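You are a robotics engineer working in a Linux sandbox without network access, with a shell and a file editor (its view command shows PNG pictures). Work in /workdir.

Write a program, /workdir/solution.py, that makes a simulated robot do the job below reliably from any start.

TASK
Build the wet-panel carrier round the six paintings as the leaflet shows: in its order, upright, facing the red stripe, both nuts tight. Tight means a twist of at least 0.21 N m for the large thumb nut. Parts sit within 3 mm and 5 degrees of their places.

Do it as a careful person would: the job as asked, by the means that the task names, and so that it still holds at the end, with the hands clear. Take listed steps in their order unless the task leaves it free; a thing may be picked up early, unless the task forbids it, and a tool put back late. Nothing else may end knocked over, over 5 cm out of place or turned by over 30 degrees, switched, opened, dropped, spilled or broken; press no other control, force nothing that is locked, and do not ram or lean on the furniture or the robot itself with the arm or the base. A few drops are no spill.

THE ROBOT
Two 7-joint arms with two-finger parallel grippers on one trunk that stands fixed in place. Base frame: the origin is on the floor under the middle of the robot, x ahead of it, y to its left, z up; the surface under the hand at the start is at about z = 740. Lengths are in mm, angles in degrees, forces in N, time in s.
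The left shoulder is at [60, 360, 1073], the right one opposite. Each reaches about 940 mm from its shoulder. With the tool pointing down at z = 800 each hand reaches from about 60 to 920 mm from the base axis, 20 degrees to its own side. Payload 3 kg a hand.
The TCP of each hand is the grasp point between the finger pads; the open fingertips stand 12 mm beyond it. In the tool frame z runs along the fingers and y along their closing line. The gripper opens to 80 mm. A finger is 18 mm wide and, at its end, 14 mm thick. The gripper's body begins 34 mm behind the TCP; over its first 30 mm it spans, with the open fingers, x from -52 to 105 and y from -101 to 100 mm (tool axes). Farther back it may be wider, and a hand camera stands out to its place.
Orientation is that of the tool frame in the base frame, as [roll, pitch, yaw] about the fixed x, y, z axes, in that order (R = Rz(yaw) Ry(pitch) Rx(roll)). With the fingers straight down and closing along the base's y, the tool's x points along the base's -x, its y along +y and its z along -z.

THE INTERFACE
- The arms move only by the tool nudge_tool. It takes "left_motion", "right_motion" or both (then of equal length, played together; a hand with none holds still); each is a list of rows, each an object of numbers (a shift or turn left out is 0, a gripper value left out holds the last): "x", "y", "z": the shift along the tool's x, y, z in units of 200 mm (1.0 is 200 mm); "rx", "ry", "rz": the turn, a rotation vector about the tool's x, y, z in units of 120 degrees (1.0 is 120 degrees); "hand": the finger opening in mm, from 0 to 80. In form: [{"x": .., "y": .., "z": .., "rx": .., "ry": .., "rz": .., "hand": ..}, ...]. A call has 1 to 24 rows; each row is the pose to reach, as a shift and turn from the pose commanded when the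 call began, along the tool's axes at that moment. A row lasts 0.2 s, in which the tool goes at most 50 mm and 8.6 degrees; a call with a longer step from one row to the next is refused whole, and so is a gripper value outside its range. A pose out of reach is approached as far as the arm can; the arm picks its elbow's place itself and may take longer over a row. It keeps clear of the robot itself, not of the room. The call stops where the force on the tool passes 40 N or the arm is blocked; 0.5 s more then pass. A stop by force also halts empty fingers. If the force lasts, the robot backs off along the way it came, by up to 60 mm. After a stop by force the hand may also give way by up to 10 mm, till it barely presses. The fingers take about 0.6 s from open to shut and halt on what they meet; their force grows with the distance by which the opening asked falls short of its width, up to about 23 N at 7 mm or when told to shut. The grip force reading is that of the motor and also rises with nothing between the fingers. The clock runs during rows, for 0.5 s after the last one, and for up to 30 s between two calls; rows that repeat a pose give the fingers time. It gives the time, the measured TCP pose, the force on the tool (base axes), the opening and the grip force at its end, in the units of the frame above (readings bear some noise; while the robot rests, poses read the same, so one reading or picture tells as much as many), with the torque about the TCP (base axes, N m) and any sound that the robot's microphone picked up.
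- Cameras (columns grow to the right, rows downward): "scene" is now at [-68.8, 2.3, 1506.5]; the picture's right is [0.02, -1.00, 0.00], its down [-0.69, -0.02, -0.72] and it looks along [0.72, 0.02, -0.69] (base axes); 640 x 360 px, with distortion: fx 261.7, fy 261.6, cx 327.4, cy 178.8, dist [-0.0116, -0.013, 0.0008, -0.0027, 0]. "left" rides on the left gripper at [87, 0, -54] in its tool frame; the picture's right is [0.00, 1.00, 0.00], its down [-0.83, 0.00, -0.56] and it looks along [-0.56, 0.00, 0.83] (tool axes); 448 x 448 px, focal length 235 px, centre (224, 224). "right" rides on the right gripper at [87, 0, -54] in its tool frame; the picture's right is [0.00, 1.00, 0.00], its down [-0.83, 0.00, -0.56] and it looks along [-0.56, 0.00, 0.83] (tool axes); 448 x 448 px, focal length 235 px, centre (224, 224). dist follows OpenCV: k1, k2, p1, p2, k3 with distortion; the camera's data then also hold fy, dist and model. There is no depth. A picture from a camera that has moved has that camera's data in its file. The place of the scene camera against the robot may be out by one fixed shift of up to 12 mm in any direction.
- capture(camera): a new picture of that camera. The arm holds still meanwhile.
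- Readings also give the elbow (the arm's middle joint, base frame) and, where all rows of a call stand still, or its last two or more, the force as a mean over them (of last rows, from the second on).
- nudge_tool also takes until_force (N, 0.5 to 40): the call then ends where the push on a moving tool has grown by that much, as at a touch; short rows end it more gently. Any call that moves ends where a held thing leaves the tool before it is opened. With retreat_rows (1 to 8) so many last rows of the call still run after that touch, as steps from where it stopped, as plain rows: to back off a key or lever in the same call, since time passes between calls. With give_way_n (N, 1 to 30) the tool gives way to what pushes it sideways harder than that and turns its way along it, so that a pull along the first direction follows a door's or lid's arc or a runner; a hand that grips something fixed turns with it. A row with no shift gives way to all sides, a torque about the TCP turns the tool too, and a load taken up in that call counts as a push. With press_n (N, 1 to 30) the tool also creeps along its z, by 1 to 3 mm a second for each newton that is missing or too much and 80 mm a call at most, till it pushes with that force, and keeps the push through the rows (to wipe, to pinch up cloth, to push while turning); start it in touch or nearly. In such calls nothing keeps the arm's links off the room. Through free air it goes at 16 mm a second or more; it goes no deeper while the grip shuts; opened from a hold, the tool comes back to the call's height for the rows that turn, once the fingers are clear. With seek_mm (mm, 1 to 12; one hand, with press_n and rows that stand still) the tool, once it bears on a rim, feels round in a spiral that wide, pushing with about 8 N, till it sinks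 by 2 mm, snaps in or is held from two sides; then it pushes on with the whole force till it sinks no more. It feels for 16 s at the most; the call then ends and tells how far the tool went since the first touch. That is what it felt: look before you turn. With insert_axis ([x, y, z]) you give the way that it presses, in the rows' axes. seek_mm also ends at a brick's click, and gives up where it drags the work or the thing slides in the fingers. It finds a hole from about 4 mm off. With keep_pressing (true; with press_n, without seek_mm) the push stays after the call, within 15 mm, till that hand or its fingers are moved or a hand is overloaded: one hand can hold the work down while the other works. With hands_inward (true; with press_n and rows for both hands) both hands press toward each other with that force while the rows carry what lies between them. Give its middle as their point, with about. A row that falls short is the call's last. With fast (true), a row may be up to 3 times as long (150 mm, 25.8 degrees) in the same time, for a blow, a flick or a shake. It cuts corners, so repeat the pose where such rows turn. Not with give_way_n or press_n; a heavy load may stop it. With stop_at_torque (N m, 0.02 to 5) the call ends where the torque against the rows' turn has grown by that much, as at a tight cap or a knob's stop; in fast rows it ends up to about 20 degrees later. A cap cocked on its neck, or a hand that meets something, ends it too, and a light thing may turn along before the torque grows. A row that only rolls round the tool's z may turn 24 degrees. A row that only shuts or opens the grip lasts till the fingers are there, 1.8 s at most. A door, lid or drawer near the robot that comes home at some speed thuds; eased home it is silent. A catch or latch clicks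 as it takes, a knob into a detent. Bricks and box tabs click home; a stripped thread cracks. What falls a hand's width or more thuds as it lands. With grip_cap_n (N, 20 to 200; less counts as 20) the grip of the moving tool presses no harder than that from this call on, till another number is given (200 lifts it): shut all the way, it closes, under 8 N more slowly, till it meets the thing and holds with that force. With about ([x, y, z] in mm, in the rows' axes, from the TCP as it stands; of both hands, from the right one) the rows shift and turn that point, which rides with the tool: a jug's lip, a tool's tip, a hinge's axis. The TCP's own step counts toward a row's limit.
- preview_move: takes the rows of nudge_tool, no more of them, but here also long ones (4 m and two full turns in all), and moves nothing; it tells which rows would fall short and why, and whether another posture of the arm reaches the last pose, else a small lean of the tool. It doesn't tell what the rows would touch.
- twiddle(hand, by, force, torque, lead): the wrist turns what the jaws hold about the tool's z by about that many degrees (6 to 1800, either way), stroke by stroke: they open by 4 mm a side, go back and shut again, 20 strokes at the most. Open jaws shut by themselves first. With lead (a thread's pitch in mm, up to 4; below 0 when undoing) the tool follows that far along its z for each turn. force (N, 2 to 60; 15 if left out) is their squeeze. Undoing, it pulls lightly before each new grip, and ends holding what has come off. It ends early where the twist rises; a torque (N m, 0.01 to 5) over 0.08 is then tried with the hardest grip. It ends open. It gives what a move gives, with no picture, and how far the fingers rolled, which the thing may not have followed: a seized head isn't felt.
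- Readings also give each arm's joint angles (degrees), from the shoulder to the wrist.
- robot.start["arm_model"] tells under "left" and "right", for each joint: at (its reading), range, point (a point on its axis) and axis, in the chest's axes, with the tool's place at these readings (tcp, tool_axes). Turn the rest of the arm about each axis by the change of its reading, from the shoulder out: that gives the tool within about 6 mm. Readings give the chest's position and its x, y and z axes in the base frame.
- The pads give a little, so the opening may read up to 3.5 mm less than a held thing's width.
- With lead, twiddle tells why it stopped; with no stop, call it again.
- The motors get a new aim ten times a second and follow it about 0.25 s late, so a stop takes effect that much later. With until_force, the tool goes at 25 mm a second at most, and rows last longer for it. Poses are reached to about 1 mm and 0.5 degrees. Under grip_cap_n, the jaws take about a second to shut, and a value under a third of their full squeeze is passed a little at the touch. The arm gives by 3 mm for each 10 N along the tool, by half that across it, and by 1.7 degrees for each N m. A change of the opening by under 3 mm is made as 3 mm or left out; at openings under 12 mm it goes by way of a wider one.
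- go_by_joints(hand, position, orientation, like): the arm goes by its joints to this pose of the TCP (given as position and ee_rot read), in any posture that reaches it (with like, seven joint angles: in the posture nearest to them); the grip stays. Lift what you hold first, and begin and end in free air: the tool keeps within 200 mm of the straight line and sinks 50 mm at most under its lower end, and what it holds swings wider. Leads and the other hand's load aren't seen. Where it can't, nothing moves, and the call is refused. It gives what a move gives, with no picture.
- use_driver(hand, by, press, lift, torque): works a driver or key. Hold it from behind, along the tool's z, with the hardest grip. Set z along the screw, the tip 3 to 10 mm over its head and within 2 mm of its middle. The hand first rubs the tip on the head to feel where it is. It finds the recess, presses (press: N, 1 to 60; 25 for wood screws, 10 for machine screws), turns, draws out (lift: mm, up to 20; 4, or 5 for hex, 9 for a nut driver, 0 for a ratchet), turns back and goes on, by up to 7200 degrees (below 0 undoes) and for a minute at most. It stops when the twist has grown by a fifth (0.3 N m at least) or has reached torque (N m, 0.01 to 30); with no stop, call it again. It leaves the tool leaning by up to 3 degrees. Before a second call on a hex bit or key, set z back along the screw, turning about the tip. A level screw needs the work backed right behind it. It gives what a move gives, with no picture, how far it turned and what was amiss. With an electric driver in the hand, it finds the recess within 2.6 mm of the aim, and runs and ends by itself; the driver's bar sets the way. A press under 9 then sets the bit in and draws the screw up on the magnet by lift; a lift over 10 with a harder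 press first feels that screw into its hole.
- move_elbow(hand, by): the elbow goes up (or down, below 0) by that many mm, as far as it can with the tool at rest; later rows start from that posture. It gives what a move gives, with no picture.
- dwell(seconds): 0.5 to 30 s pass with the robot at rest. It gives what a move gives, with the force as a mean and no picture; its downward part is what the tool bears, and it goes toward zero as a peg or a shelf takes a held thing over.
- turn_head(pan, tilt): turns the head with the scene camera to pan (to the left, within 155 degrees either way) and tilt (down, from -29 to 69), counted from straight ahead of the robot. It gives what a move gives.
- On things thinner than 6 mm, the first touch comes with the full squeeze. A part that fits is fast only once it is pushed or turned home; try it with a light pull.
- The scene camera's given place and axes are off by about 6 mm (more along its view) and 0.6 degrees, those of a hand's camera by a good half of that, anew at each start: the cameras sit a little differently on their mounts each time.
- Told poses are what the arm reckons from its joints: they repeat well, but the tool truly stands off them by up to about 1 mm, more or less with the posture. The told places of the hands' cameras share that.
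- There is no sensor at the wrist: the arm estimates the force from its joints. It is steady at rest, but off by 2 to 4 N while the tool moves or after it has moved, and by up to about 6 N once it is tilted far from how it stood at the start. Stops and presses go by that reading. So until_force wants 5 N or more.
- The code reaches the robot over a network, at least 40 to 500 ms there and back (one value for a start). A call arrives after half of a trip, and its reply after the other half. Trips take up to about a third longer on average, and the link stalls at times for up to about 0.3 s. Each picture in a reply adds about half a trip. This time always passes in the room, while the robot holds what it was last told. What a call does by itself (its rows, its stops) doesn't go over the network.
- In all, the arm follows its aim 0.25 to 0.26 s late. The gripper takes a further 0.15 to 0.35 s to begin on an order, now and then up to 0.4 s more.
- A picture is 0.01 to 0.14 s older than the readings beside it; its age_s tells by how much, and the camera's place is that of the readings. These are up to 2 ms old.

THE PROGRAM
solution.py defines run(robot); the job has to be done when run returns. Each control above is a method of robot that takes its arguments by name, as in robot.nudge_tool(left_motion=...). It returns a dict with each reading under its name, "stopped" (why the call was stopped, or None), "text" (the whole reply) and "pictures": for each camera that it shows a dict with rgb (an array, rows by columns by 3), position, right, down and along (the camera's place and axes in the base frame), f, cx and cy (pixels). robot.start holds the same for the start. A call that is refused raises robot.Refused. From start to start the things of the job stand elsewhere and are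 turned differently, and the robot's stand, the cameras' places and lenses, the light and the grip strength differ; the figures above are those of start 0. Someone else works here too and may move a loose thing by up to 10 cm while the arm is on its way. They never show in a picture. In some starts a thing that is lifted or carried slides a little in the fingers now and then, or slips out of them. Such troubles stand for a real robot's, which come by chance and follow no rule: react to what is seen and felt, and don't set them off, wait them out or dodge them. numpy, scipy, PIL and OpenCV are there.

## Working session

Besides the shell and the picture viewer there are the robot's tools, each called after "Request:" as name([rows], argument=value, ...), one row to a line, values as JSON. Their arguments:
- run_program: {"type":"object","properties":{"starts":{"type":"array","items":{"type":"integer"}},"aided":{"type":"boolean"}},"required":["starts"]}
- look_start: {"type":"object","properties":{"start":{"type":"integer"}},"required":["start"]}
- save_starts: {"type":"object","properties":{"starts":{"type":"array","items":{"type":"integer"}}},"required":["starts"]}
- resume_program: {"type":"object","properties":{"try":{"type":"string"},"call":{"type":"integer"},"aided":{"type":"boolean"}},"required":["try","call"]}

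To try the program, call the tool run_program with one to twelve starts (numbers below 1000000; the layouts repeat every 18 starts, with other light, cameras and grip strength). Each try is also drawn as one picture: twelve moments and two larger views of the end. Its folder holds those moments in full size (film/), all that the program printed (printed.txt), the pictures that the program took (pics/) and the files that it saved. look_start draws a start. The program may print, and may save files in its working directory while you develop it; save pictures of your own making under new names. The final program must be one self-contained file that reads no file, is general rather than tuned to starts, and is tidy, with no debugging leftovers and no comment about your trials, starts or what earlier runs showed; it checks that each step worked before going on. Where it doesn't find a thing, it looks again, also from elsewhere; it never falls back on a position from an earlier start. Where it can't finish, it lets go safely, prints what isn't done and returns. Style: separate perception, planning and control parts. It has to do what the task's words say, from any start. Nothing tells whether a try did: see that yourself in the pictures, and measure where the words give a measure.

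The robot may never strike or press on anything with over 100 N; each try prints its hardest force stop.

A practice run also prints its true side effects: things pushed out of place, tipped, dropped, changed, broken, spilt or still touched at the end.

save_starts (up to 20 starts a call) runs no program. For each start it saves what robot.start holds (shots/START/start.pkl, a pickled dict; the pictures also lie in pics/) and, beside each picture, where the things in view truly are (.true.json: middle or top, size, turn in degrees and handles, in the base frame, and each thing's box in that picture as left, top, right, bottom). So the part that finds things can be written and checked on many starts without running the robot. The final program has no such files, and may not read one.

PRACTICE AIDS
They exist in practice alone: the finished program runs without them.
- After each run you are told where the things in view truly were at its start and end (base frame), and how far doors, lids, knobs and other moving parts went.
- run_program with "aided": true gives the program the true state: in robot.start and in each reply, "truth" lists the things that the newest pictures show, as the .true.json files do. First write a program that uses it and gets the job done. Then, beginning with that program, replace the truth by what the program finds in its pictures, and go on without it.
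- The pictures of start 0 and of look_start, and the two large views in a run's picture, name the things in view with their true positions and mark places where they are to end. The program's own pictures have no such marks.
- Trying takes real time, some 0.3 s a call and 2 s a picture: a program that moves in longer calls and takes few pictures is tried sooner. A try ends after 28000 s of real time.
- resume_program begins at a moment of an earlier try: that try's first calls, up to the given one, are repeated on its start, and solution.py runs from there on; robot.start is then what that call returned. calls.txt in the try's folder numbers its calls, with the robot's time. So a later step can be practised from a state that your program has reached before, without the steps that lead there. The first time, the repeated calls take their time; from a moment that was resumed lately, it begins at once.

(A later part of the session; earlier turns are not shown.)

```bash
cd /workdir; cat src/a_model.py src/f_control.py
```

```text
"""Builds the wet-panel carrier round its six paintings, as the leaflet shows.

Parts of the program:
  models      the shapes of the parts and of the hand
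  perception  finds the parts in pictures and fits their poses to the edges seen
  planning    reach, clearance and the choice of grips and of the place to work at
  control     arm and gripper moves
  the job     the leaflet's steps, each one checked before the next begins

Lengths are in mm and angles in degrees, unless a name or a comment says otherwise.
"""
import copy
import heapq
import itertools
from collections import Counter, namedtuple

import cv2
import numpy as np
from scipy.ndimage import gaussian_filter1d
from scipy.optimize import linear_sum_assignment
from scipy.spatial import cKDTree
from scipy.spatial.transform import Rotation

# =====================================================================================
# Models
# =====================================================================================

X, Y, Z = np.eye(3)
HANDS = ("left", "right")
TABLE = 740.0


def unit(v):
    return v / np.linalg.norm(v, axis=-1, keepdims=True)


def wrap(angle, period=360.0):
    return (angle + period / 2) % period - period / 2


def frame(x=0.0, y=0.0, z=0.0, yaw=0.0, pitch=0.0, roll=0.0):
    angles = np.radians([yaw, pitch, roll])
    (cy, cp, cr), (sy, sp, sr) = np.cos(angles).tolist(), np.sin(angles).tolist()
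    return np.array([[cy * cp, cy * sp * sr - sy * cr, cy * sp * cr + sy * sr, x],
                     [sy * cp, sy * sp * sr + cy * cr, sy * sp * cr - cy * sr, y],
                     [-sp, cp * sr, cp * cr, z], [0, 0, 0, 1]])


def from_twist(twist):
    """Pose from a shift and a rotation vector (degrees)."""
    pose = np.eye(4)
    pose[:3, :3] = Rotation.from_rotvec(twist[3:], degrees=True).as_matrix()
    pose[:3, 3] = twist[:3]
    return pose


def to_twist(pose):
    return np.r_[pose[:3, 3], Rotation.from_matrix(pose[:3, :3]).as_rotvec(degrees=True)]


def inverse(pose):
    back = np.eye(4)
    back[:3, :3] = pose[:3, :3].T
    back[:3, 3] = -pose[:3, :3].T @ pose[:3, 3]
    return back


def apply(pose, points):
    return np.asarray(points, float) @ pose[:3, :3].T + pose[:3, 3]


def yaw_of(pose):
    return np.degrees(np.arctan2(pose[1, 0], pose[0, 0]))


def tilt_of(pose):
    """Angle between a part's own upward axis and the vertical."""
    return np.degrees(np.arccos(np.clip(pose[2, 2], -1, 1)))


def upright(pose):
    return frame(*pose[:3, 3], yaw_of(pose))


def raised(pose, height):
    return frame(z=height) @ pose


class Shape:
    """A part as solid boxes, which hide things, and short pieces of edge, which show in pictures.

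    A piece has a middle, a direction, a length, the way to its darker side if that is
    known, and a radius if it is the axis of a round bar, of which the outline shows.
    """

    PIECE = 11.0

    def __init__(self):
        self.boxes = np.zeros((0, 2, 3))
        self.pieces = np.zeros((0, 11))
        self.outer = None

    def solid(self, low, high):
        self.boxes = np.concatenate([self.boxes, [np.sort([low, high], axis=0)]])
        return self

    def edge(self, start, end, dark=(0, 0, 0), radius=0.0):
        start, end = np.array(start, float), np.array(end, float)
        length = np.linalg.norm(end - start)
        count = int(np.ceil(length / self.PIECE))
        rows = [np.r_[start + (end - start) * (i + 0.5) / count, (end - start) / length, length / count, dark, radius]
                for i in range(count)]
        self.pieces = np.vstack([self.pieces, rows])
        return self

    def outline(self, corners, dark_inside=False):
        corners = np.array(corners, float)
        for start, end in zip(corners, np.roll(corners, -1, axis=0)):
            self.edge(start, end, unit(corners.mean(0) - (start + end) / 2) * dark_inside)
        return self

    def rectangle(self, x0, x1, y0, y1, z, dark_inside=False):
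        return self.outline([(x0, y0, z), (x1, y0, z), (x1, y1, z), (x0, y1, z)], dark_inside)

    def circle(self, x, y, z, radius, count, dark_inside=False):
        angles = np.arange(count) * 2 * np.pi / count
        reach = radius * (1 + 1 / np.cos(np.pi / count)) / 2
        return self.outline([(x + reach * np.cos(a), y + reach * np.sin(a), z) for a in angles], dark_inside)

    def block(self, x0, x1, y0, y1, z0, z1):
        self.solid((x0, y0, z0), (x1, y1, z1))
        self.rectangle(x0, x1, y0, y1, z0).rectangle(x0, x1, y0, y1, z1)
        for x, y in itertools.product((x0, x1), (y0, y1)):
            self.edge((x, y, z0), (x, y, z1))
        return self

    def round_bar(self, start, end, radius):
        return self.edge(start, end, radius=radius).edge(start, end, radius=-radius)

    def within(self, *boxes):
        """Sets the boxes that a hand has to keep clear of, where they differ from the solid ones."""
        self.outer = np.array(boxes, float)
        return self

    @property
    def hull(self):
        return self.boxes if self.outer is None else self.outer

    @property
    def bounds(self):
        return self.boxes[:, 0].min(0), self.boxes[:, 1].max(0)


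# Each part has its origin in the middle of the face that it stands on. The floor's stripe and the
# painted side of a panel look along -y, the grooves of a wall along +x.
FLOOR_TOP = 15.0
ROD_X, ROD_TOP = 101.0, 153.0
WALL_X = 77.6
WALL_HEIGHT, TENON = 108.0, 9.0
GROOVE_Y = 63.0 - 18.0 * np.arange(8)
GROOVE_WIDTH, GROOVE_MOUTH, GROOVE_DEPTH = 4.9, 6.2, 6.0
PAINTING_HEIGHT, GUARD_HEIGHT = 100.0, 36.0
BAR_HEIGHT, BAR_PAD, PLATE_HEIGHT, HANDLE_HEIGHT, NUT_HEIGHT = 12.0, 4.0, 5.0, 55.0, 14.0
GRIP_RADIUS, GRIP_HEIGHT = 6.2, 46.5
BAR_SEAT, HANDLE_SEAT, NUT_SEAT, THREAD_START = 119.0, 131.0, 136.0, 143.0
STAND_HEIGHT = 16.0
SLOT_Y, SLOT_FLOOR = (-80.0, -40.0, 20.0, 80.0), 5.0


def floor_shape():
    shape = Shape().block(-116, 116, -83, 83, 0, FLOOR_TOP)
    for side in (-1, 1):
        shape.rectangle(side * WALL_X - 4.35, side * WALL_X + 4.35, -50.3, 50.3, FLOOR_TOP, dark_inside=True)
        shape.solid((side * ROD_X - 2.1, -2.1, FLOOR_TOP), (side * ROD_X + 2.1, 2.1, ROD_TOP))
        shape.round_bar((side * ROD_X, 0, FLOOR_TOP), (side * ROD_X, 0, ROD_TOP - 2), 3.0)
    shape.edge((-60, -74, FLOOR_TOP), (60, -74, FLOOR_TOP), dark=-Y)
    return shape.within(shape.boxes[0], *[((x - 5, -5, 0), (x + 5, 5, ROD_TOP)) for x in (-ROD_X, ROD_X)])


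def wall_shape():
    root = 8 - GROOVE_DEPTH
    shape = Shape().solid((-8, -76, 0), (root, 76, WALL_HEIGHT)).block(-4, 4, -50, 50, -TENON, 0)
    limits = np.r_[-76, np.sort(np.r_[GROOVE_Y - GROOVE_WIDTH / 2, GROOVE_Y + GROOVE_WIDTH / 2]), 76]
    for z in (0, WALL_HEIGHT):
        shape.edge((-8, -76, z), (-8, 76, z)).edge((-8, -76, z), (8, -76, z)).edge((-8, 76, z), (8, 76, z))
    for y in (-76, 76):
        shape.edge((-8, y, 0), (-8, y, WALL_HEIGHT))
    for y0, y1 in limits.reshape(-1, 2):
        shape.solid((root, y0, 0), (8, y1, WALL_HEIGHT))
        shape.edge((8, y0, 0), (8, y1, 0)).edge((8, y0, WALL_HEIGHT), (8, y1, WALL_HEIGHT))
        for y, outward in ((y0, -Y), (y1, Y)):
            shape.edge((8, y, 0), (8, y, WALL_HEIGHT))
            if abs(y) < 76:
                lip = y - outward[1] * (GROOVE_MOUTH - GROOVE_WIDTH) / 2
                shape.edge((root, lip, WALL_HEIGHT), (8, lip, WALL_HEIGHT), dark=outward)
    for y in GROOVE_Y:
        shape.edge((root, y - GROOVE_WIDTH / 2, WALL_HEIGHT), (root, y + GROOVE_WIDTH / 2, WALL_HEIGHT), dark=X)
    return shape.within(((-8, -76, 0), (8, 76, WALL_HEIGHT)), ((-4, -50, -TENON), (4, 50, 0)))


def stand_shape():
    return Shape().block(-22, 22, -65, 65, 0, STAND_HEIGHT).rectangle(-4.35, 4.35, -50.3, 50.3, STAND_HEIGHT, dark_inside=True)


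def rack_shape():
    shape = Shape().block(-60, 60, -95, 95, 0, 20)
    for y, side in itertools.product(SLOT_Y, (-1, 1)):
        shape.edge((-60, y + side * 2.35, 20), (60, y + side * 2.35, 20), dark=-side * Y)
    return shape


def bar_shape():
    shape = Shape().block(-116, 116, -24, 24, BAR_PAD, BAR_HEIGHT).solid((-60, -18, 0), (60, 18, BAR_PAD))
    for side in (-1, 1):
        shape.circle(side * ROD_X, 0, BAR_HEIGHT, 3.8, 8)
    return shape


def handle_shape():
    """Little but the plate's ends tells where the handle lies along its length, so they count several times."""
    shape = Shape().solid((-116, -13, 0), (116, 13, PLATE_HEIGHT)).rectangle(-116, 116, -13, 13, PLATE_HEIGHT)
    axis = GRIP_HEIGHT
    shape.round_bar((-34, 0, axis), (34, 0, axis), GRIP_RADIUS).solid((-50, -4.9, axis - 4.9), (50, 4.9, axis + 4.9))
    for side in (-1, 1):
        shape.edge((-116, side * 13, 0), (116, side * 13, 0)).circle(side * ROD_X, 0, PLATE_HEIGHT, 3.8, 8)
        for _ in range(3):
            shape.edge((side * 116, -13, PLATE_HEIGHT), (side * 116, 13, PLATE_HEIGHT))
        shape.solid((side * 44, -6, PLATE_HEIGHT), (side * 57, 6, axis))
    return shape.within(shape.boxes[0], ((-57, -7, 0), (57, 7, HANDLE_HEIGHT)))


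def nut_shape():
    shape = Shape().solid((-12.8, -5.3, 0), (12.8, 5.3, NUT_HEIGHT)).solid((-5.3, -12.8, 0), (5.3, 12.8, NUT_HEIGHT))
    shape.solid((-9.8, -9.8, 0), (9.8, 9.8, NUT_HEIGHT))
    shape.circle(0, 0, NUT_HEIGHT, 3.2, 8, dark_inside=True).circle(0, 0, NUT_HEIGHT, 13.0, 16).circle(0, 0, 4.8, 13.8, 16)
    return shape.round_bar((0, 0, 5), (0, 0, NUT_HEIGHT - 1), 14.0).within(((-14, -14, 0), (14, 14, NUT_HEIGHT)))


def leaflet_shape():
    sheet, shape = frame(0, -97, 0, roll=-30), Shape()
    for x0, x1, low, high in ((-210, 210, 8, 305), (93, 190, 18, 85)):
        shape.outline(apply(sheet, [(x0, 0, low), (x1, 0, low), (x1, 0, high), (x0, 0, high)]))
    for height in (100, 188):
        shape.edge(*apply(sheet, [(-200, 0, height), (200, 0, height)]))
    steps = apply(sheet, np.linspace(0, 310, 9)[:, None] * Z)
    for lower, upper in zip(steps, steps[1:]):
        shape.solid((-208, upper[1] + 2, lower[2]), (208, 97, upper[2] - 6))
    return shape.within(*[((-214, lower[1], lower[2]), (214, 97, upper[2])) for lower, upper in zip(steps, steps[1:])])


PANELS, LONG, SMALL = ("guard", "painting"), ("bar", "handle"), ("nut", "handle", "bar")
SHAPES = {
    "leaflet": leaflet_shape(),
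    "floor": floor_shape(),
    "wall": wall_shape(),
    "guard": Shape().block(-75, 75, -2, 2, 0, GUARD_HEIGHT),
    "painting": Shape().block(-75, 75, -2, 2, 0, PAINTING_HEIGHT),
    "bar": bar_shape(),
    "handle": handle_shape(),
    "nut": nut_shape(),
    "stand": stand_shape(),
    "rack": rack_shape(),
}

# The flat parts: the frame of the middle, with y across the faces, the half width, half thickness and half height.
SLABS = {"painting": (frame(z=50), 75, 2, 50), "guard": (frame(z=18), 75, 2, 18), "wall": (frame(z=54, yaw=90), 76, 8, 54)}

# The hand camera in the tool frame: picture's right, picture's down, line of sight, place.
CAMERA_MOUNT = np.array([[0, -0.8274, -0.5616, 86.6], [1, 0, 0, 0], [0, -0.5616, 0.8274, -53.6], [0, 0, 0, 1]])


def finger_boxes(gap):
    """The two fingers in the tool frame: pads, sloping shanks and roots."""
    boxes = []
    for side in (-1, 1):
        for half, inner, outer, top, bottom in ((9.2, 0, 14.5, -8, 12), (10, 4, 21, -16, -6), (11, 8, 28, -25, -14), (13, 8, 38, -46, -23)):
            boxes.append(np.sort([(-half, side * (gap / 2 + inner), top), (half, side * (gap / 2 + outer), bottom)], 0))
    return np.array(boxes)


# Palm (lower and upper), wrist, camera and the camera's strut.
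PALM_BOXES = np.array([[(-21, -102, -60), (21, 102, -34)], [(-31, -102, -112), (31, 102, -60)],
                       [(-48, -66, -215), (48, 66, -104)], [(74, -16, -86), (113, 16, -46)],
                       [(25, -8, -102), (90, 8, -62)]], float)


class Posed:
    """Something whose pose can be fitted by twists about its own axes, or about the pads if it is held."""

    held = False

    def shift(self, twist):
        if self.held:
            self.pose = pads(self.pose) @ from_twist(twist) @ inverse(pads(self.pose)) @ self.pose
        else:
            self.pose = self.pose @ from_twist(twist)

    def shift_since(self, pose):
        return to_twist(inverse(pads(pose)) @ self.pose @ inverse(pose) @ pads(pose) if self.held else inverse(pose) @ self.pose)


def pads(pose):
    """The tool's frame, turned about the closing line till its z points to the foot of a part held at this pose."""
    return frame(pitch=np.degrees(np.arctan2(-pose[0, 2], -pose[2, 2])))


class Part(Posed):
    """A thing on the table: its pose counts from its parent, which is another part, a hand's name or None."""

    def __init__(self, kind, pose, parent=None, name=None):
        self.kind, self.shape, self.pose, self.parent = kind, SHAPES[kind], pose, parent
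        self.name = name or kind

    def __deepcopy__(self, memo):
        return Part(self.kind, self.pose, copy.deepcopy(self.parent, memo), self.name)

    def world(self, tools=None):
        """Pose in the base frame; tools gives the poses of the hands by name."""
        if self.parent is None:
            return self.pose
        if isinstance(self.parent, Part):
            return self.parent.world(tools) @ self.pose
        return tools[self.parent] @ self.pose

    @property
    def held(self):
        return self.parent in HANDS

    @property
    def holder(self):
        """The name of the hand that carries the part, or None."""
        return self.parent.holder if isinstance(self.parent, Part) else self.parent

    @property
    def base(self):
        """The part that stands on the table and bears this one."""
        return self.parent.base if isinstance(self.parent, Part) else self

    def rides_on(self, other):
        return self is other or (isinstance(self.parent, Part) and self.parent.rides_on(other))


# =====================================================================================
# Control
# =====================================================================================

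class Trouble(Exception):
    """A step didn't go as planned."""


class Missing(Trouble):
    """A thing isn't where it was last seen."""


class Arms:
    """Moves the two hands and keeps their latest readings."""

    ROWS = 22

    def __init__(self, robot):
        self.robot = robot
        chest = np.eye(4)
        chest[:3, :3], chest[:3, 3] = np.transpose(robot.start["chest axes"]), robot.start["chest position"]
        self.linkages = {hand: Linkage(robot.start["arm_model"][hand], chest) for hand in HANDS}
        self.aims = {}
        self._read(robot.start)
        self.cameras = {hand: Camera(hand, told_mount(self.tools[hand], robot.start["pictures"][hand])) for hand in HANDS}

    def _read(self, reply):
        self.reply, self.stopped = reply, bool(reply.get("stopped"))
        self.tools = {hand: frame(*reply[hand + "_position"], *reply[hand + "_ee_rot"][::-1]) for hand in HANDS}
        self.gaps = {hand: reply[hand + "_finger_gap"] for hand in HANDS}
        self.angles = {hand: np.array(reply[hand + "_joint angles"], float) for hand in HANDS}
        for hand, tool in self.tools.items():
            miss = to_twist(inverse(self.aims.get(hand, tool)) @ tool)
            if hand not in self.aims or np.linalg.norm(miss[:3]) > 3 or np.linalg.norm(miss[3:]) > 1:
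                self.aims[hand] = tool

    def _nudge(self, hand, poses, gap=None, **options):
        rows = []
        for pose in poses:
            values = to_twist(inverse(self.aims[hand]) @ pose) / [200, 200, 200, 120, 120, 120]
            rows.append(dict(zip(("x", "y", "z", "rx", "ry", "rz"), map(float, values))))
            if gap is not None:
                rows[-1]["hand"] = float(gap)
        reply = self.robot.nudge_tool(**{hand + "_motion": rows}, **options)
        start, self.aims[hand] = self.aims[hand], poses[-1]
        self._read(reply)
        if self.stopped or "press_n" in options:
            self.aims[hand] = self.tools[hand]
        if self.stopped and "until_force" in options:
            line = poses[-1][:3, 3] - start[:3, 3]
            share = (self.tools[hand][:3, 3] - start[:3, 3]) @ line / max(line @ line, 1e-6)
            self.aims[hand] = blend(hand, start, poses[-1], np.clip(share, 0, 1))

    def follow(self, hand, poses, step=45.0, turn=7.5, gap=None, **options):
        """Takes the tool through the poses. False if a stop ended the move."""
        rows = way(hand, [self.aims[hand]] + list(poses), step, turn)
        while rows:
            batch, rows = rows[:self.ROWS], rows[self.ROWS:]
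            self._nudge(hand, batch, gap, **options)
            if self.stopped:
                return False
            if rows and self.aims[hand] is not batch[-1]:
                if np.linalg.norm(to_twist(inverse(self.aims[hand]) @ batch[-1]) * [1, 1, 1, 3, 3, 3]) > 20:
                    raise Trouble(f"the {hand} hand fell short")
                rows[:1] = way(hand, [self.aims[hand], rows[0]], step, turn)
        return True

    def move(self, hand, *poses, **options):
        """A move through free air, which has to arrive."""
        if not self.follow(hand, poses, **options):
            raise Trouble(f"the {hand} hand was stopped on its way")
        if np.linalg.norm(self.tools[hand][:3, 3] - poses[-1][:3, 3]) > 6:
            raise Trouble(f"the {hand} hand fell short")

    def swing(self, hand, pose, posture):
        """A move by the joints. False if the robot refuses it."""
        angles = Rotation.from_matrix(pose[:3, :3]).as_euler("xyz", degrees=True)
        try:
            reply = self.robot.go_by_joints(hand=hand, position=pose[:3, 3].tolist(), orientation=angles.tolist(),
                                            like=posture.tolist())
        except self.robot.Refused:
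            return False
        self.aims[hand] = pose
        self._read(reply)
        if self.stopped:
            raise Trouble(f"the {hand} hand was stopped on its way")
        return True

    def travel(self, room, goal, gap=None):
        """Takes a hand to a pose anywhere in its reach."""
        hand = room.hand
        if room.spare(goal, gap) < 0:
            raise Trouble(f"there is no room for the {hand} hand")
        if np.abs(to_twist(inverse(self.aims[hand]) @ goal) / [8, 8, 8, 1, 1, 1]).max() < 12:
            if room.clear(way(hand, [self.aims[hand], goal], 15.0, 10.0), min(room.spare(goal) - 2, 15)):
                return self.move(hand, goal, gap=gap)
        for first, last, posture in room.routes(self.aims[hand], goal, self.linkages[hand], self.angles[hand]):
            if np.abs(first - self.aims[hand]).max() > 2:
                self.move(hand, first)
            if posture is None:
                self.move(hand, last)
            if posture is None or self.swing(hand, last, posture):
                return self.move(hand, goal, gap=gap)
        raise Trouble(f"the {hand} hand has no clear way")

    def feel(self, hand, pose, force=6.0, step=4.0):
        """Moves gently toward a pose. True if the tool met something first."""
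        return not self.follow(hand, [pose], step=step, turn=2.0, until_force=force)

    def settle(self, hand, pose, point=(0, 0, 0), tolerance=0.25, tries=8):
        """Brings a point of the tool over its goal. The joints land in small steps, so the aim is varied till one fits."""
        aim = pose
        for attempt in range(tries):
            self.move(hand, raised(aim, 1.2 * (attempt % 2)), step=15.0, turn=3.0)
            miss = (apply(self.tools[hand], point) - apply(pose, point)) * [1, 1, 0]
            if np.linalg.norm(miss) < tolerance:
                break
            aim = frame(*(-0.6 * miss)) @ aim
        self.aims[hand] = self.tools[hand]

    def press_down(self, hand, depth, force=8.0, step=1.5):
        """Lowers the tool by a depth, and follows where a chamfer leads it aside. Returns the depth left to go."""
        bottom = self.tools[hand][2, 3] - depth
        for _ in range(5):
            before = self.tools[hand][2, 3]
            if not self.feel(hand, raised(self.aims[hand], bottom - self.aims[hand][2, 3]), force, step):
                break
            if before - self.tools[hand][2, 3] < 0.7:
                break
            aside = (self.tools[hand][:3, 3] - self.aims[hand][:3, 3]) * [1, 1, 0]
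            self.follow(hand, [frame(*aside) @ self.aims[hand]])
        return self.tools[hand][2, 3] - bottom

    def seek(self, hand):
        """Feels round for a hole while pressing lightly."""
        self._nudge(hand, [self.aims[hand]] * 3, press_n=6.0, seek_mm=4.0)

    def twiddle(self, hand, angle):
        """Screws what lies between the fingers down by an angle. True if the twist rose first."""
        self._read(self.robot.twiddle(hand=hand, by=angle, force=10.0, lead=1.0))
        self.aims[hand] = self.tools[hand]
        return self.stopped

    def grip(self, hand, gap):
        self._nudge(hand, [self.aims[hand]], gap)

    def rest(self, seconds=0.5):
        self._read(self.robot.dwell(seconds=seconds))

    def picture(self, name):
        self.rest()
        picture = self.robot.capture(camera=name)["pictures"][name]
        return View(self.cameras[name], picture, self.tools, self.gaps)
```

```bash
cd /workdir; cat src/g_bench.py src/d_geometry.py
```

```text
# =====================================================================================
# Perception: keeping track while the hands work
# =====================================================================================

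# A way in which a held part may have slid: how far down, how far round that to search, and how much better it has to
# fit to be believed. A panel is seen edge-on, so that its slides are easily mistaken.
Slide = namedtuple("Slide", "sunk spans doubt", defaults=(0, (0,) * 6, 0.0))
STILL, SHIFTED, TURNING = Slide(), Slide(0, (12, 0, 0, 0, 0, 0), 0.03), (9, 0, 9, 0, 12, 0)
SLIDES = {None: [STILL, *(Slide(sunk, doubt=0.04) for sunk in range(3, 22, 3)), Slide(0, TURNING, 0.12), Slide(10, TURNING, 0.12)],
          "guard": [STILL, Slide(0, TURNING, 0.35)],
          "painting": [STILL, *(Slide(sunk, doubt=0.15) for sunk in range(4, 29, 3)), Slide(0, TURNING, 0.25), Slide(12, TURNING, 0.25)]}
SLIDES["bar"] = SLIDES[None] + [SHIFTED]
SLIDES["handle"] = SLIDES["bar"] + [Slide(0, (2, 0, 0, 20, 0, 0), 0.08)]


class Bench:
    """What is known of the things on the table, and the looks that keep it true."""

    # Poses of the left hand to look over the table from: x, y, z, yaw and lean. The right hand's mirror them.
    TOURS = (((470, 480, 1080, 0, -15), (700, 540, 1080, -60, -15), (720, 270, 1080, -80, -15),
              (470, 140, 1080, -20, -15), (640, 140, 1080, 70, -15), (600, 230, 1110, -15, 15)),
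             ((560, 600, 1060, -45, -10), (760, 420, 1060, -130, -15), (560, 300, 1060, 0, -25),
              (660, 150, 1060, -40, -12), (480, 200, 1060, -75, -15), (620, 330, 1060, 90, -15)))
    TILES = list(itertools.product((500, 820), range(-560, 561, 280)))
    # How far the six values of a pose may be off: for a part in its holder, in the fingers, and on the floor.
    PLAY = {"wall": (0.3, 0.5, 0, 0, 0, 0.3), "guard": (3, 0.4, 0, 1.5, 0, 0.4), "painting": (3, 0.4, 0, 1.5, 0, 0.4)}
    HELD = {"wall": (2, 0.4, 2, 0.7, 2, 0.6), "guard": (0.15, 0.3, 0.2, 0.5, 0.2, 0.5), "painting": (1.2, 0.2, 1, 0.5, 0.8, 0.5),
            "bar": (1, 0.3, 1, 0.5, 1, 0.3), "handle": (1, 0.3, 1, 0.5, 1, 0.3), "nut": (0.6, 0.2, 0.35, 0.1, 0.7, 0)}
    SEATED = {"wall": (0.4, 0.3, 0.1, 0.1, 0.3, 0.1), "bar": (0.7, 0.7, 0.1, 0, 0, 0.4), "handle": (0.7, 0.7, 0.1, 0, 0, 0.4)}

    def __init__(self, arms):
        self.arms, self.parts, self.area, self.front = arms, [], None, None
        self.doubted, self.lost = set(), {}

    @property
    def floor(self):
        return floor_of(self.parts)

    def room(self, hand, *without):
        return Room(hand, [part for part in self.parts if part not in without], self.arms.tools, self.arms.gaps, self.front)

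    def park(self, hand):
        if np.abs(self.arms.tools[hand] - PARK[hand]).max() > 3:
            self.arms.travel(self.room(hand), PARK[hand])

    def tour(self, poses):
        views = []
        for hand in HANDS:
            self.park(other(hand))
            for x, y, z, yaw, lean in poses:
                self.arms.travel(self.room(hand), tool_pose(x, y * SIDE[hand], z, yaw * SIDE[hand], lean), 80)
                views.append(self.arms.picture(hand))
        return views

    def survey(self):
        """Looks over the whole table, and once more from elsewhere if something isn't found."""
        views = []
        for poses in self.TOURS:
            views += self.tour(poses)
            if self.parts:
                missing = [part.name for part in self.catch_up(views)]
            else:
                parts, missing = first_scene(views)
                if not missing:
                    self.parts, (self.area, self.front) = parts, table_area(views, parts)
            note("survey", missing, self)  #dbg
            if not missing:
                return
        raise Missing("can't make out the " + ", ".join(missing))

    def catch_up(self, views):
        """Fits the known things anew, and looks for those that have gone or fallen. Returns the ones not found."""
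        strays = [part for part in self.parts if part in self.lost and part.parent or part.kind in SLABS and not part.parent]
        gone = follow_up(views, [part for part in self.parts if part not in strays])
        for part in strays + of_kind(gone, *SMALL):
            last = self.lost.get(part, part.world())
            spots = [last[:2, 3]] + sorted(map(np.array, self.TILES), key=lambda tile: np.linalg.norm(tile - last[:2, 3]))
            found = find_fallen(views, self.parts, part, last, spots, 230)
            note("fallen", part, found, views, self)  #dbg
            gone = [thing for thing in gone if thing is not part] + [part] * (not found)
        self.lost = {part: pose for part, pose in self.lost.items() if part in gone}
        return gone

    def inspect(self, part):
        """Looks closely, and from several sides, at a slab that lies about and at the things round it."""
        target, views = middle_of(part), []
        hand = min(HANDS, key=lambda hand: np.linalg.norm(target - shoulder(hand)))
        self.park(other(hand))
        for heading in np.multiply((-90, 0, 90, 180), -SIDE[hand]):
            for pose in itertools.islice(viewpoints(self.room(hand), target, heading), 1):
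                self.arms.travel(self.room(hand), pose, 80)
                views.append(self.arms.picture(hand))
        for base in bases_of(self.parts):
            if base is not part and np.linalg.norm(middle_of(base) - target) < 230:
                refind(views, self.parts, base)
        found = len(views) > 1 and find_fallen(views, self.parts, part, part.pose, [target[:2]], 140)
        note("fallen", part, found, views, self)  #dbg
        if not found:
            raise Missing(f"the {part.name} isn't where it was")

    def sight(self, hand, part, shift=6.0, turn=3.0):
        """Fits a part from just above it. Trouble if it isn't where it was; less will do once a survey has borne it out."""
        views, base = [self.arms.picture(hand)], part.base
        before = base.pose, part.pose
        if part.kind in LONG:
            search_along(views, self.parts, part)
        else:
            search(views, self.parts, base, sliding(base, shift, turn), (1, 1, 1, 1, 1, 0.6))
        freedoms = {base: sliding(base)}
        if part is not base:
            search(views, self.parts, part, np.multiply(self.PLAY[part.kind], (2, 0, 0, 2.7, 0, 0)), (0.7, 1, 1, 0.4, 1, 1))
            freedoms[part] = self.PLAY[part.kind]
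        refine(views, self.parts, freedoms)
        note("sight", part, before, views, self)  #dbg
        if support(views, self.parts, part)[0] < (0.35 if part in self.doubted else 0.53 if part is base else 0.6):
            base.pose, part.pose = before
            self.doubted.add(part)
            self.lost[part] = part.world()
            raise Missing(f"the {part.name} isn't where it was")
        self.doubted.discard(part)
        return views

    def check_along(self, hand, part):
        """Trouble if a long part between the fingers has been moved along its length, which they can't feel."""
        pose = part.pose
        search_along([self.arms.picture(hand)], self.parts, part)
        shift, part.pose = np.linalg.norm((part.pose - pose)[:2, 3]), pose
        note("along", part, shift)  #dbg
        if shift > 7:
            raise Trouble(f"the {part.name} has been moved")

    def check_loose(self, views):
        """Trouble if a small part that the views should show well has gone."""
        for part in loose(self.parts):
            pose = part.pose
            if support(views, self.parts, part)[1] > 10:
                search(views, self.parts, part, sliding(part, 5, 2), (1, 1, 1, 1, 1, 1))
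                share, part.pose = support(views, self.parts, part)[0], pose
                note("loose", part, share)  #dbg
                if share < 0.2:
                    raise Missing(f"the {part.name} has been moved")

    def fit_held(self, hand, part, gripped, slides=None):
        """Fits a part in the fingers, where it was gripped or has slid to since. Returns the views."""
        views, answers = [self.arms.picture(hand)], []
        down, usual = -self.arms.tools[hand][2, :3], support(views, self.parts, part)[1]
        for sunk, spans, doubt in slides or SLIDES.get(part.kind, SLIDES[None]):
            part.pose = frame(*sunk * down) @ gripped
            for _ in range(2 * any(spans)):
                search(views, self.parts, part, spans, (1.5 if spans[2] else 0.4, 1, 1.5, 1, 0.8, 1))
            start = part.pose
            refine(views, self.parts, {part: self.HELD[part.kind]}, tolerances=(2.5, 1.5, 1.0))
            share, amount = support(views, self.parts, part)
            answers.append((share * amount / max(amount, 0.8 * usual, 1) - doubt, start, part.pose))
        share, part.pose, _ = max(answers, key=lambda answer: answer[0])
        note("held", part, gripped, answers, self)  #dbg
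        if share < 0.2:
            raise Trouble(f"the {part.name} doesn't show in the fingers")
        return views

    def fit_over(self, views, part, base):
        """Fits a held part together with the thing that it is to go on, so that the camera's errors cancel."""
        freedoms = {part: self.HELD[part.kind], base: sliding(base, 1.5, 0.7), views[0]: VIEW_SLACK}
        freedoms.update({thing: self.SEATED[thing.kind] for thing in of_kind(self.parts, *self.SEATED) if thing.parent is base})
        before = part.pose, base.pose  #dbg
        refine(views, self.parts, freedoms, tolerances=(2.5, 1.5, 1.0, 0.7))
        note("over", part, base, before, views, self)  #dbg

    def fit_touch(self, hand, part, drop):
        """Takes in that a held part hangs lower than it seemed. A picture's error lies mostly along its line of sight."""
        sight = part.pose[:3, 3] - CAMERA_MOUNT[:3, 3]
        part.pose = frame(*sight * drop / -(self.arms.tools[hand][2, :3] @ sight)) @ part.pose

    def check_floor(self, views, shift=5.0, turn=2.0):
        """Finds the floor in a hand's views. Trouble if it isn't near where it was."""
        floor, pose = self.floor, self.floor.pose
        search(views, self.parts, floor, sliding(floor, shift, turn), (0.8, 0.8, 1, 1, 1, 0.4))
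        refine(views, self.parts, {floor: sliding(floor, 2, 1)})
        share = support(views, self.parts, *moving_parts(self.parts, [floor]))[0]
        note("floor", floor, pose, share)  #dbg
        if share < 0.35:
            floor.pose = pose
            raise Missing("the floor isn't where it was")

    def seat_miss(self, hand, part, seat):
        """How far above its seat a part stands that has been let go, in mm at its higher end; infinite if not there."""
        views = [self.arms.picture(hand)]
        self.check_floor(views, 2.5, 1.0)
        answers = []
        for height in (0, 10, 30):
            part.pose = raised(seat, height)
            if height:
                search(views, self.parts, part, (1.2, 0, 10, 0, 4, 0), (0.6, 1, 1, 1, 1, 1))
            refine(views, self.parts, {part: (0.5, 0.4, 1.5, 0.3, 0.8, 0.3 * (part.kind != "nut"))}, tolerances=(1.5, 1.0))
            answers.append((support(views, self.parts, part)[0] - 0.1 * (height > 0), part.pose))
        share, pose = max(answers, key=lambda answer: answer[0])
        note("seat", part, seat, answers)  #dbg
        part.pose = seat
        ends = apply(pose, box_corners(np.array(part.shape.bounds) * [1, 1, 0]))
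        return ends[:, 2].max() - seat[2, 3] if share > 0.3 else np.inf

    def fit_nut(self, hand, nut):
        """Finds the floor again, which turning drags a little, and how high a nut stands on its rod."""
        views = [self.arms.picture(hand)]
        self.check_floor(views)
        search(views, self.parts, nut, (0, 0, 4, 0, 0, 0), (1, 1, 0.4, 1, 1, 1))
        refine(views, self.parts, {nut: (0, 0, 2, 0, 0, 0), self.floor: sliding(self.floor, 1, 0.5)})
        note("nutfit", nut, views, self)  #dbg

    def mouth(self, seat):
        """A panel's pose with its lower edge in the mouths of its grooves, as the two walls really stand."""
        walls = [wall for wall in of_kind(self.parts, "wall") if wall.parent is self.floor]
        ends = [apply(wall.pose, (8 - GROOVE_DEPTH, seat[1, 3] * np.sign(wall.pose[0, 0]), WALL_HEIGHT)) for wall in walls]
        line = (ends[1] - ends[0]) * np.sign((ends[1] - ends[0])[0] * seat[0, 0])
        return self.floor.pose @ frame(*np.mean(ends, 0), np.degrees(np.arctan2(line[1], line[0])))


# =====================================================================================
# Planning: reach and clearance
# =====================================================================================

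SIDE = {"left": 1.0, "right": -1.0}
DOWN = np.diag([-1.0, 1.0, -1.0, 1.0])


def tool_pose(x, y, z, yaw=0.0, lean=0.0):
    """A tool that points down. At yaw 0 its camera looks along x; a lean lowers the camera's side."""
    return frame(x, y, z, yaw, -lean) @ DOWN


PARK = {hand: tool_pose(330, 620 * SIDE[hand], 1100) for hand in HANDS}
TRUNK = [(-200, -200, 0), (150, 200, 1000)]


def shoulder(hand):
    return np.array([60.0, 360.0 * SIDE[hand], 1073.0])


def swing_and_yaw(hand, pose):
    """The tool's lean as a rotation vector, and its yaw counted the way round that the wrist allows."""
    axis = np.cross(-Z, pose[:3, 2])
    swing = unit(axis + 1e-12) * np.degrees(np.arctan2(np.linalg.norm(axis), -pose[2, 2]))
    yaw = yaw_of(from_twist(np.r_[0, 0, 0, -swing]) @ pose @ DOWN)
    away = pose[:3, 3] - shoulder(hand)
    middle = np.degrees(np.arctan2(away[1], away[0])) - 45 * SIDE[hand]
    return swing, middle + wrap(yaw - middle)


def forearm(hand, pose):
    """The wrist's middle and the way from it to the flange, with the elbow up."""
    along = pose[:3, 2]
    flange = pose[:3, 3] - 207 * along
    heading = unit((flange - shoulder(hand)) * [1, 1, 0]) - 0.45 * Z
    outward = unit(heading - (heading @ along) * along)
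    return flange - 88 * outward, outward, unit(heading)


def reach_left(hand, pose):
    """How much is to spare at the nearest of the arm's limits, in mm; a degree of a joint counts as 3.

    A stretched arm rolls its tool farther than the wrist alone can, by swinging its elbow aside.
    """
    wrist, outward, heading = forearm(hand, pose)
    along = pose[:3, 2]
    stretch = np.linalg.norm(wrist - shoulder(hand))
    roll = np.degrees(np.arctan2(-pose[:3, 1] @ outward, -pose[:3, 0] @ outward))
    bend = np.degrees(np.arccos(heading @ along))
    beyond = abs(wrap(roll + 45 * SIDE[hand])) - 160
    rolling = min(max(stretch - 470, 0) / 6, 24) - beyond
    return min(719 - stretch - 1.5 * max(beyond, 0), stretch - 230, 3 * rolling, 3 * (bend - 12))


def blend(hand, start, end, share):
    """A pose on the straight way between two poses of a tool."""
    (swing0, yaw0), (swing1, yaw1) = swing_and_yaw(hand, start), swing_and_yaw(hand, end)
    if np.linalg.norm(to_twist(inverse(start) @ end)[3:]) < 25:
        yaw1 = yaw0 + wrap(yaw1 - yaw0)
    place = start[:3, 3] + share * (end[:3, 3] - start[:3, 3])
    return from_twist(np.r_[place, swing0 + share * (swing1 - swing0)]) @ frame(yaw=yaw0 + share * (yaw1 - yaw0)) @ DOWN


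def way(hand, poses, step, turn):
    """Poses along the given ones, at most a step and a turn apart; the first is left out."""
    result = []
    for start, end in zip(poses, poses[1:]):
        sample = np.abs(to_twist(inverse(start) @ blend(hand, start, end, 0.01))) * 100
        count = int(np.ceil(max(np.linalg.norm(sample[:3]) / step, np.linalg.norm(sample[3:]) / turn, 1e-3)))
        result += [blend(hand, start, end, (k + 1) / count) for k in range(count)]
    return result


class Linkage:
    """The joints of one arm."""

    def __init__(self, model, chest):
        self.at, self.limits = np.array(model["at"]), np.array(model["range"])
        self.points, self.axes = apply(chest, model["point"]), unit(np.array(model["axis"]) @ chest[:3, :3].T)
        tool = np.eye(4)
        tool[:3, :3], tool[:3, 3] = Rotation.from_matrix(np.transpose(model["tool_axes"])).as_matrix(), model["tcp"]
        self.tool = chest @ tool

    def forward(self, angles):
        """The tool's pose at these joint angles, and its shift and turn for a degree of each joint."""
        turns = Rotation.from_rotvec(self.axes * (angles - self.at)[:, None], degrees=True).as_matrix()
        chain, points, axes = np.eye(4), [], []
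        for turn, point, axis in zip(turns, self.points, self.axes):
            points.append(apply(chain, point))
            axes.append(chain[:3, :3] @ axis)
            chain = chain @ np.r_[np.c_[turn, point - turn @ point], [[0, 0, 0, 1]]]
        pose = chain @ self.tool
        return pose, np.c_[np.radians(np.cross(axes, pose[:3, 3] - np.array(points))), axes].T

    def easy_posture(self, hand, pose):
        """The joint angles for a pose, with the elbow as nearly above the line from shoulder to wrist as the roll allows."""
        angles = np.array([0.0, 10, 0, 115, 0, 55, 0])
        for goal in way(hand, [self.forward(angles)[0], pose], 150.0, 25.0) + [pose] * 4:
            self._approach(angles, goal, fixed=2)
        excess = angles[6] - np.clip(angles[6], self.limits[6, 0] + 1, self.limits[6, 1] - 1)
        for share in [1 / 8] * 8 + [0] * 3 if excess else []:
            angles[6] -= share * excess
            self._approach(angles, pose, fixed=6)
        return np.clip(angles, *self.limits.T)

    def leeway(self, hand, pose):
        """How many degrees the joints keep from their limits, and the wrist from being straight, at any pose."""
        angles = self.easy_posture(hand, pose)
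        if np.linalg.norm(to_twist(inverse(self.forward(angles)[0]) @ pose)) > 1:
            return -np.inf
        return min((angles - self.limits[:, 0]).min(), (self.limits[:, 1] - angles).min(), angles[5] - 10, angles[3] - 20)

    def _approach(self, angles, goal, fixed):
        now, rates = self.forward(angles)
        miss = np.r_[goal[:3, 3] - now[:3, 3], to_twist(goal @ inverse(now))[3:]]
        rates[:, fixed] = 0
        angles += np.linalg.solve(rates.T @ rates + 0.001 * np.eye(7), rates.T @ miss)


class Solids:
    """Boxes placed in the room."""

    def __init__(self, placed):
        placed = list(placed) or [(frame(z=-1000), np.zeros((1, 2, 3)))]
        self.middle = np.concatenate([apply(pose, boxes.mean(1)) for pose, boxes in placed])
        self.half = np.concatenate([(boxes[:, 1] - boxes[:, 0]) / 2 for _, boxes in placed])
        self.axes = np.concatenate([np.tile(pose[:3, :3].T, (len(boxes), 1, 1)) for pose, boxes in placed])

    @classmethod
    def of_parts(cls, parts, tools=None):
        return cls((part.world(tools), part.shape.hull) for part in parts)

    def lowest(self):
        return (self.middle[:, 2] - (np.abs(self.axes[:, :, 2]) * self.half).sum(1)).min()

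    def gap_to(self, other):
        return self.gaps_to(other).min()

    def gaps_to(self, other, enough=60.0):
        """The gap to each box of other solids, never taken too large and no larger than enough; below 0 they overlap."""
        offset, gaps = other.middle[None] - self.middle[:, None], np.full(len(other.middle), enough)
        radii = np.linalg.norm(self.half, axis=1)[:, None] + np.linalg.norm(other.half, axis=1)
        i, j = np.nonzero(np.linalg.norm(offset, axis=2) < radii + enough)
        if not len(i):
            return gaps
        mine, theirs = self.axes[i], other.axes[j]
        crossed = np.cross(mine[:, :, None], theirs[:, None]).reshape(-1, 9, 3)
        size = np.linalg.norm(crossed, axis=2, keepdims=True)
        tests = np.concatenate([mine, theirs, crossed / np.maximum(size, 1e-3)], axis=1)
        spans = [(np.abs(tests @ axes.transpose(0, 2, 1)) * half[:, None]).sum(2)
                 for axes, half in ((mine, self.half[i]), (theirs, other.half[j]))]
        apart = np.abs((tests * offset[i, j][:, None]).sum(2)) - spans[0] - spans[1]
        apart[:, 6:][size[..., 0] < 1e-3] = -1e3
        np.minimum.at(gaps, j, apart.max(1))
        return gaps


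def arm_boxes(hand, pose):
    """The wrist and the forearm, roughly."""
    wrist = forearm(hand, pose)[0]
    line = wrist - shoulder(hand)
    length = np.clip(np.linalg.norm(line), 200, 718)
    ahead = (length ** 2 + 327 ** 2 - 393 ** 2) / (2 * length)
    rise = np.arctan2(line[2], np.hypot(*line[:2])) - np.arctan2(np.sqrt(327 ** 2 - ahead ** 2), length - ahead)
    link = frame(*wrist, np.degrees(np.arctan2(line[1], line[0])), -np.degrees(rise))
    return [(pose, np.array([[(-50, -50, -290), (50, 50, -215)]], float)),
            (link, np.array([[(-393, -70, -55), (55, 70, 55)]], float))]


def other(hand):
    return HANDS[1 - HANDS.index(hand)]


class Room:
    """What one hand, and what it holds, has to keep clear of."""

    def __init__(self, hand, parts, tools, gaps, front=None):
        """The table is taken to be endless, unless the x of its front edge is given."""
        self.hand, self.gap = hand, gaps[hand]
        self.load = [part for part in parts if part.holder == hand]
        self.things = Solids.of_parts([part for part in parts if part.holder is None])
        self.table = front and Solids([(frame(), np.array([[(front, -2000, 0), (2000, 2000, TABLE)], TRUNK]))])
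        second, pose = other(hand), tools[other(hand)]
        self.neighbour = Solids([(pose, finger_boxes(gaps[second])), (pose, PALM_BOXES)] + arm_boxes(second, pose)
                                + [(part.world(tools), part.shape.hull) for part in parts if part.holder == second])

    def spare(self, pose, gap=None, loaded=True):
        """The room left at a pose from the things, from the other arm less a margin, and from the well-known table."""
        placed = [(pose, finger_boxes(self.gap if gap is None else gap)), (pose, PALM_BOXES)]
        placed += [(part.world({self.hand: pose}), part.shape.hull) for part in self.load if loaded]
        solids = Solids(placed + arm_boxes(self.hand, pose))
        height = solids.lowest() - TABLE
        table = min(10 * height, height + 10)
        if self.table and table < 60:
            table = max(table, solids.gap_to(self.table))
        return min(solids.gap_to(self.things), solids.gap_to(self.neighbour) - 10, table)

    def clear(self, poses, wanted):
        return all(self.spare(pose) >= wanted for pose in poses)

    def routes(self, start, goal, linkage, angles):
        """Ways to a goal over the top of things, the lowest first: a rise, a swing and a descent.

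        Each is given as the two poses aloft and the joint angles to swing to, or None for a straight swing.
        """
        near = min(self.spare(start) - 2, self.spare(goal) - 2, 15.0)
        for margin, by_joints in ((35.0, True), (25.0, False), (12.0, True), (5.0, False)):
            for height in np.arange(min(start[2, 3], goal[2, 3]), 1200, 40):
                first, last = self._aloft(start, height), self._aloft(goal, height)
                posture = linkage.easy_posture(self.hand, last) if by_joints else None
                if by_joints:
                    shares = np.linspace(0, 1, int(np.abs(posture - angles).max() / 4) + 3)
                    leaving = angles + linkage.easy_posture(self.hand, first) - linkage.easy_posture(self.hand, start)
                    swing = [linkage.forward(leaving + share * (posture - leaving))[0] for share in shares]
                else:
                    swing = way(self.hand, [first, last], 25.0, 10.0)
                ends = way(self.hand, [start, first], 15.0, 10.0) + way(self.hand, [goal, last], 15.0, 10.0)
                if self.clear(swing, margin) and self.clear(ends, min(near, margin)):
                    yield first, last, posture
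                    break

    def _aloft(self, pose, height):
        """The pose raised to a height and, if need be, drawn in toward the shoulder."""
        pose = raised(pose, max(height - pose[2, 3], 0))
        line = forearm(self.hand, pose)[0] - shoulder(self.hand)
        return frame(*(-unit(line * [1, 1, 0]) * 1.2 * max(np.linalg.norm(line) - 712, 0))) @ pose


def look_pose(target, distance, heading, elevation):
    """The tool pose from which its camera looks at a point, with that heading and from that angle above."""
    pose = tool_pose(0, 0, 0, heading, 55.8 - elevation)
    eye = pose @ CAMERA_MOUNT
    pose[:3, 3] = np.asarray(target) - distance * eye[:3, 2] - eye[:3, 3]
    return pose


def viewpoints(room, target, heading):
    """Tool poses from which the hand can look at a point with about that heading, the best first."""
    choices = itertools.product((0, -18, 18, -36, 36), enumerate((240, 290, 340)), enumerate((52, 65, 40, 78)))
    for off, (_, distance), (_, elevation) in sorted(choices, key=lambda c: abs(c[0]) / 20 + c[1][0] + c[2][0]):
        pose = look_pose(target, distance, heading + off, elevation)
        if reach_left(room.hand, pose) > 15 and pose[0, 3] > 280 and room.spare(pose, 80) > 45:
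            yield pose
```

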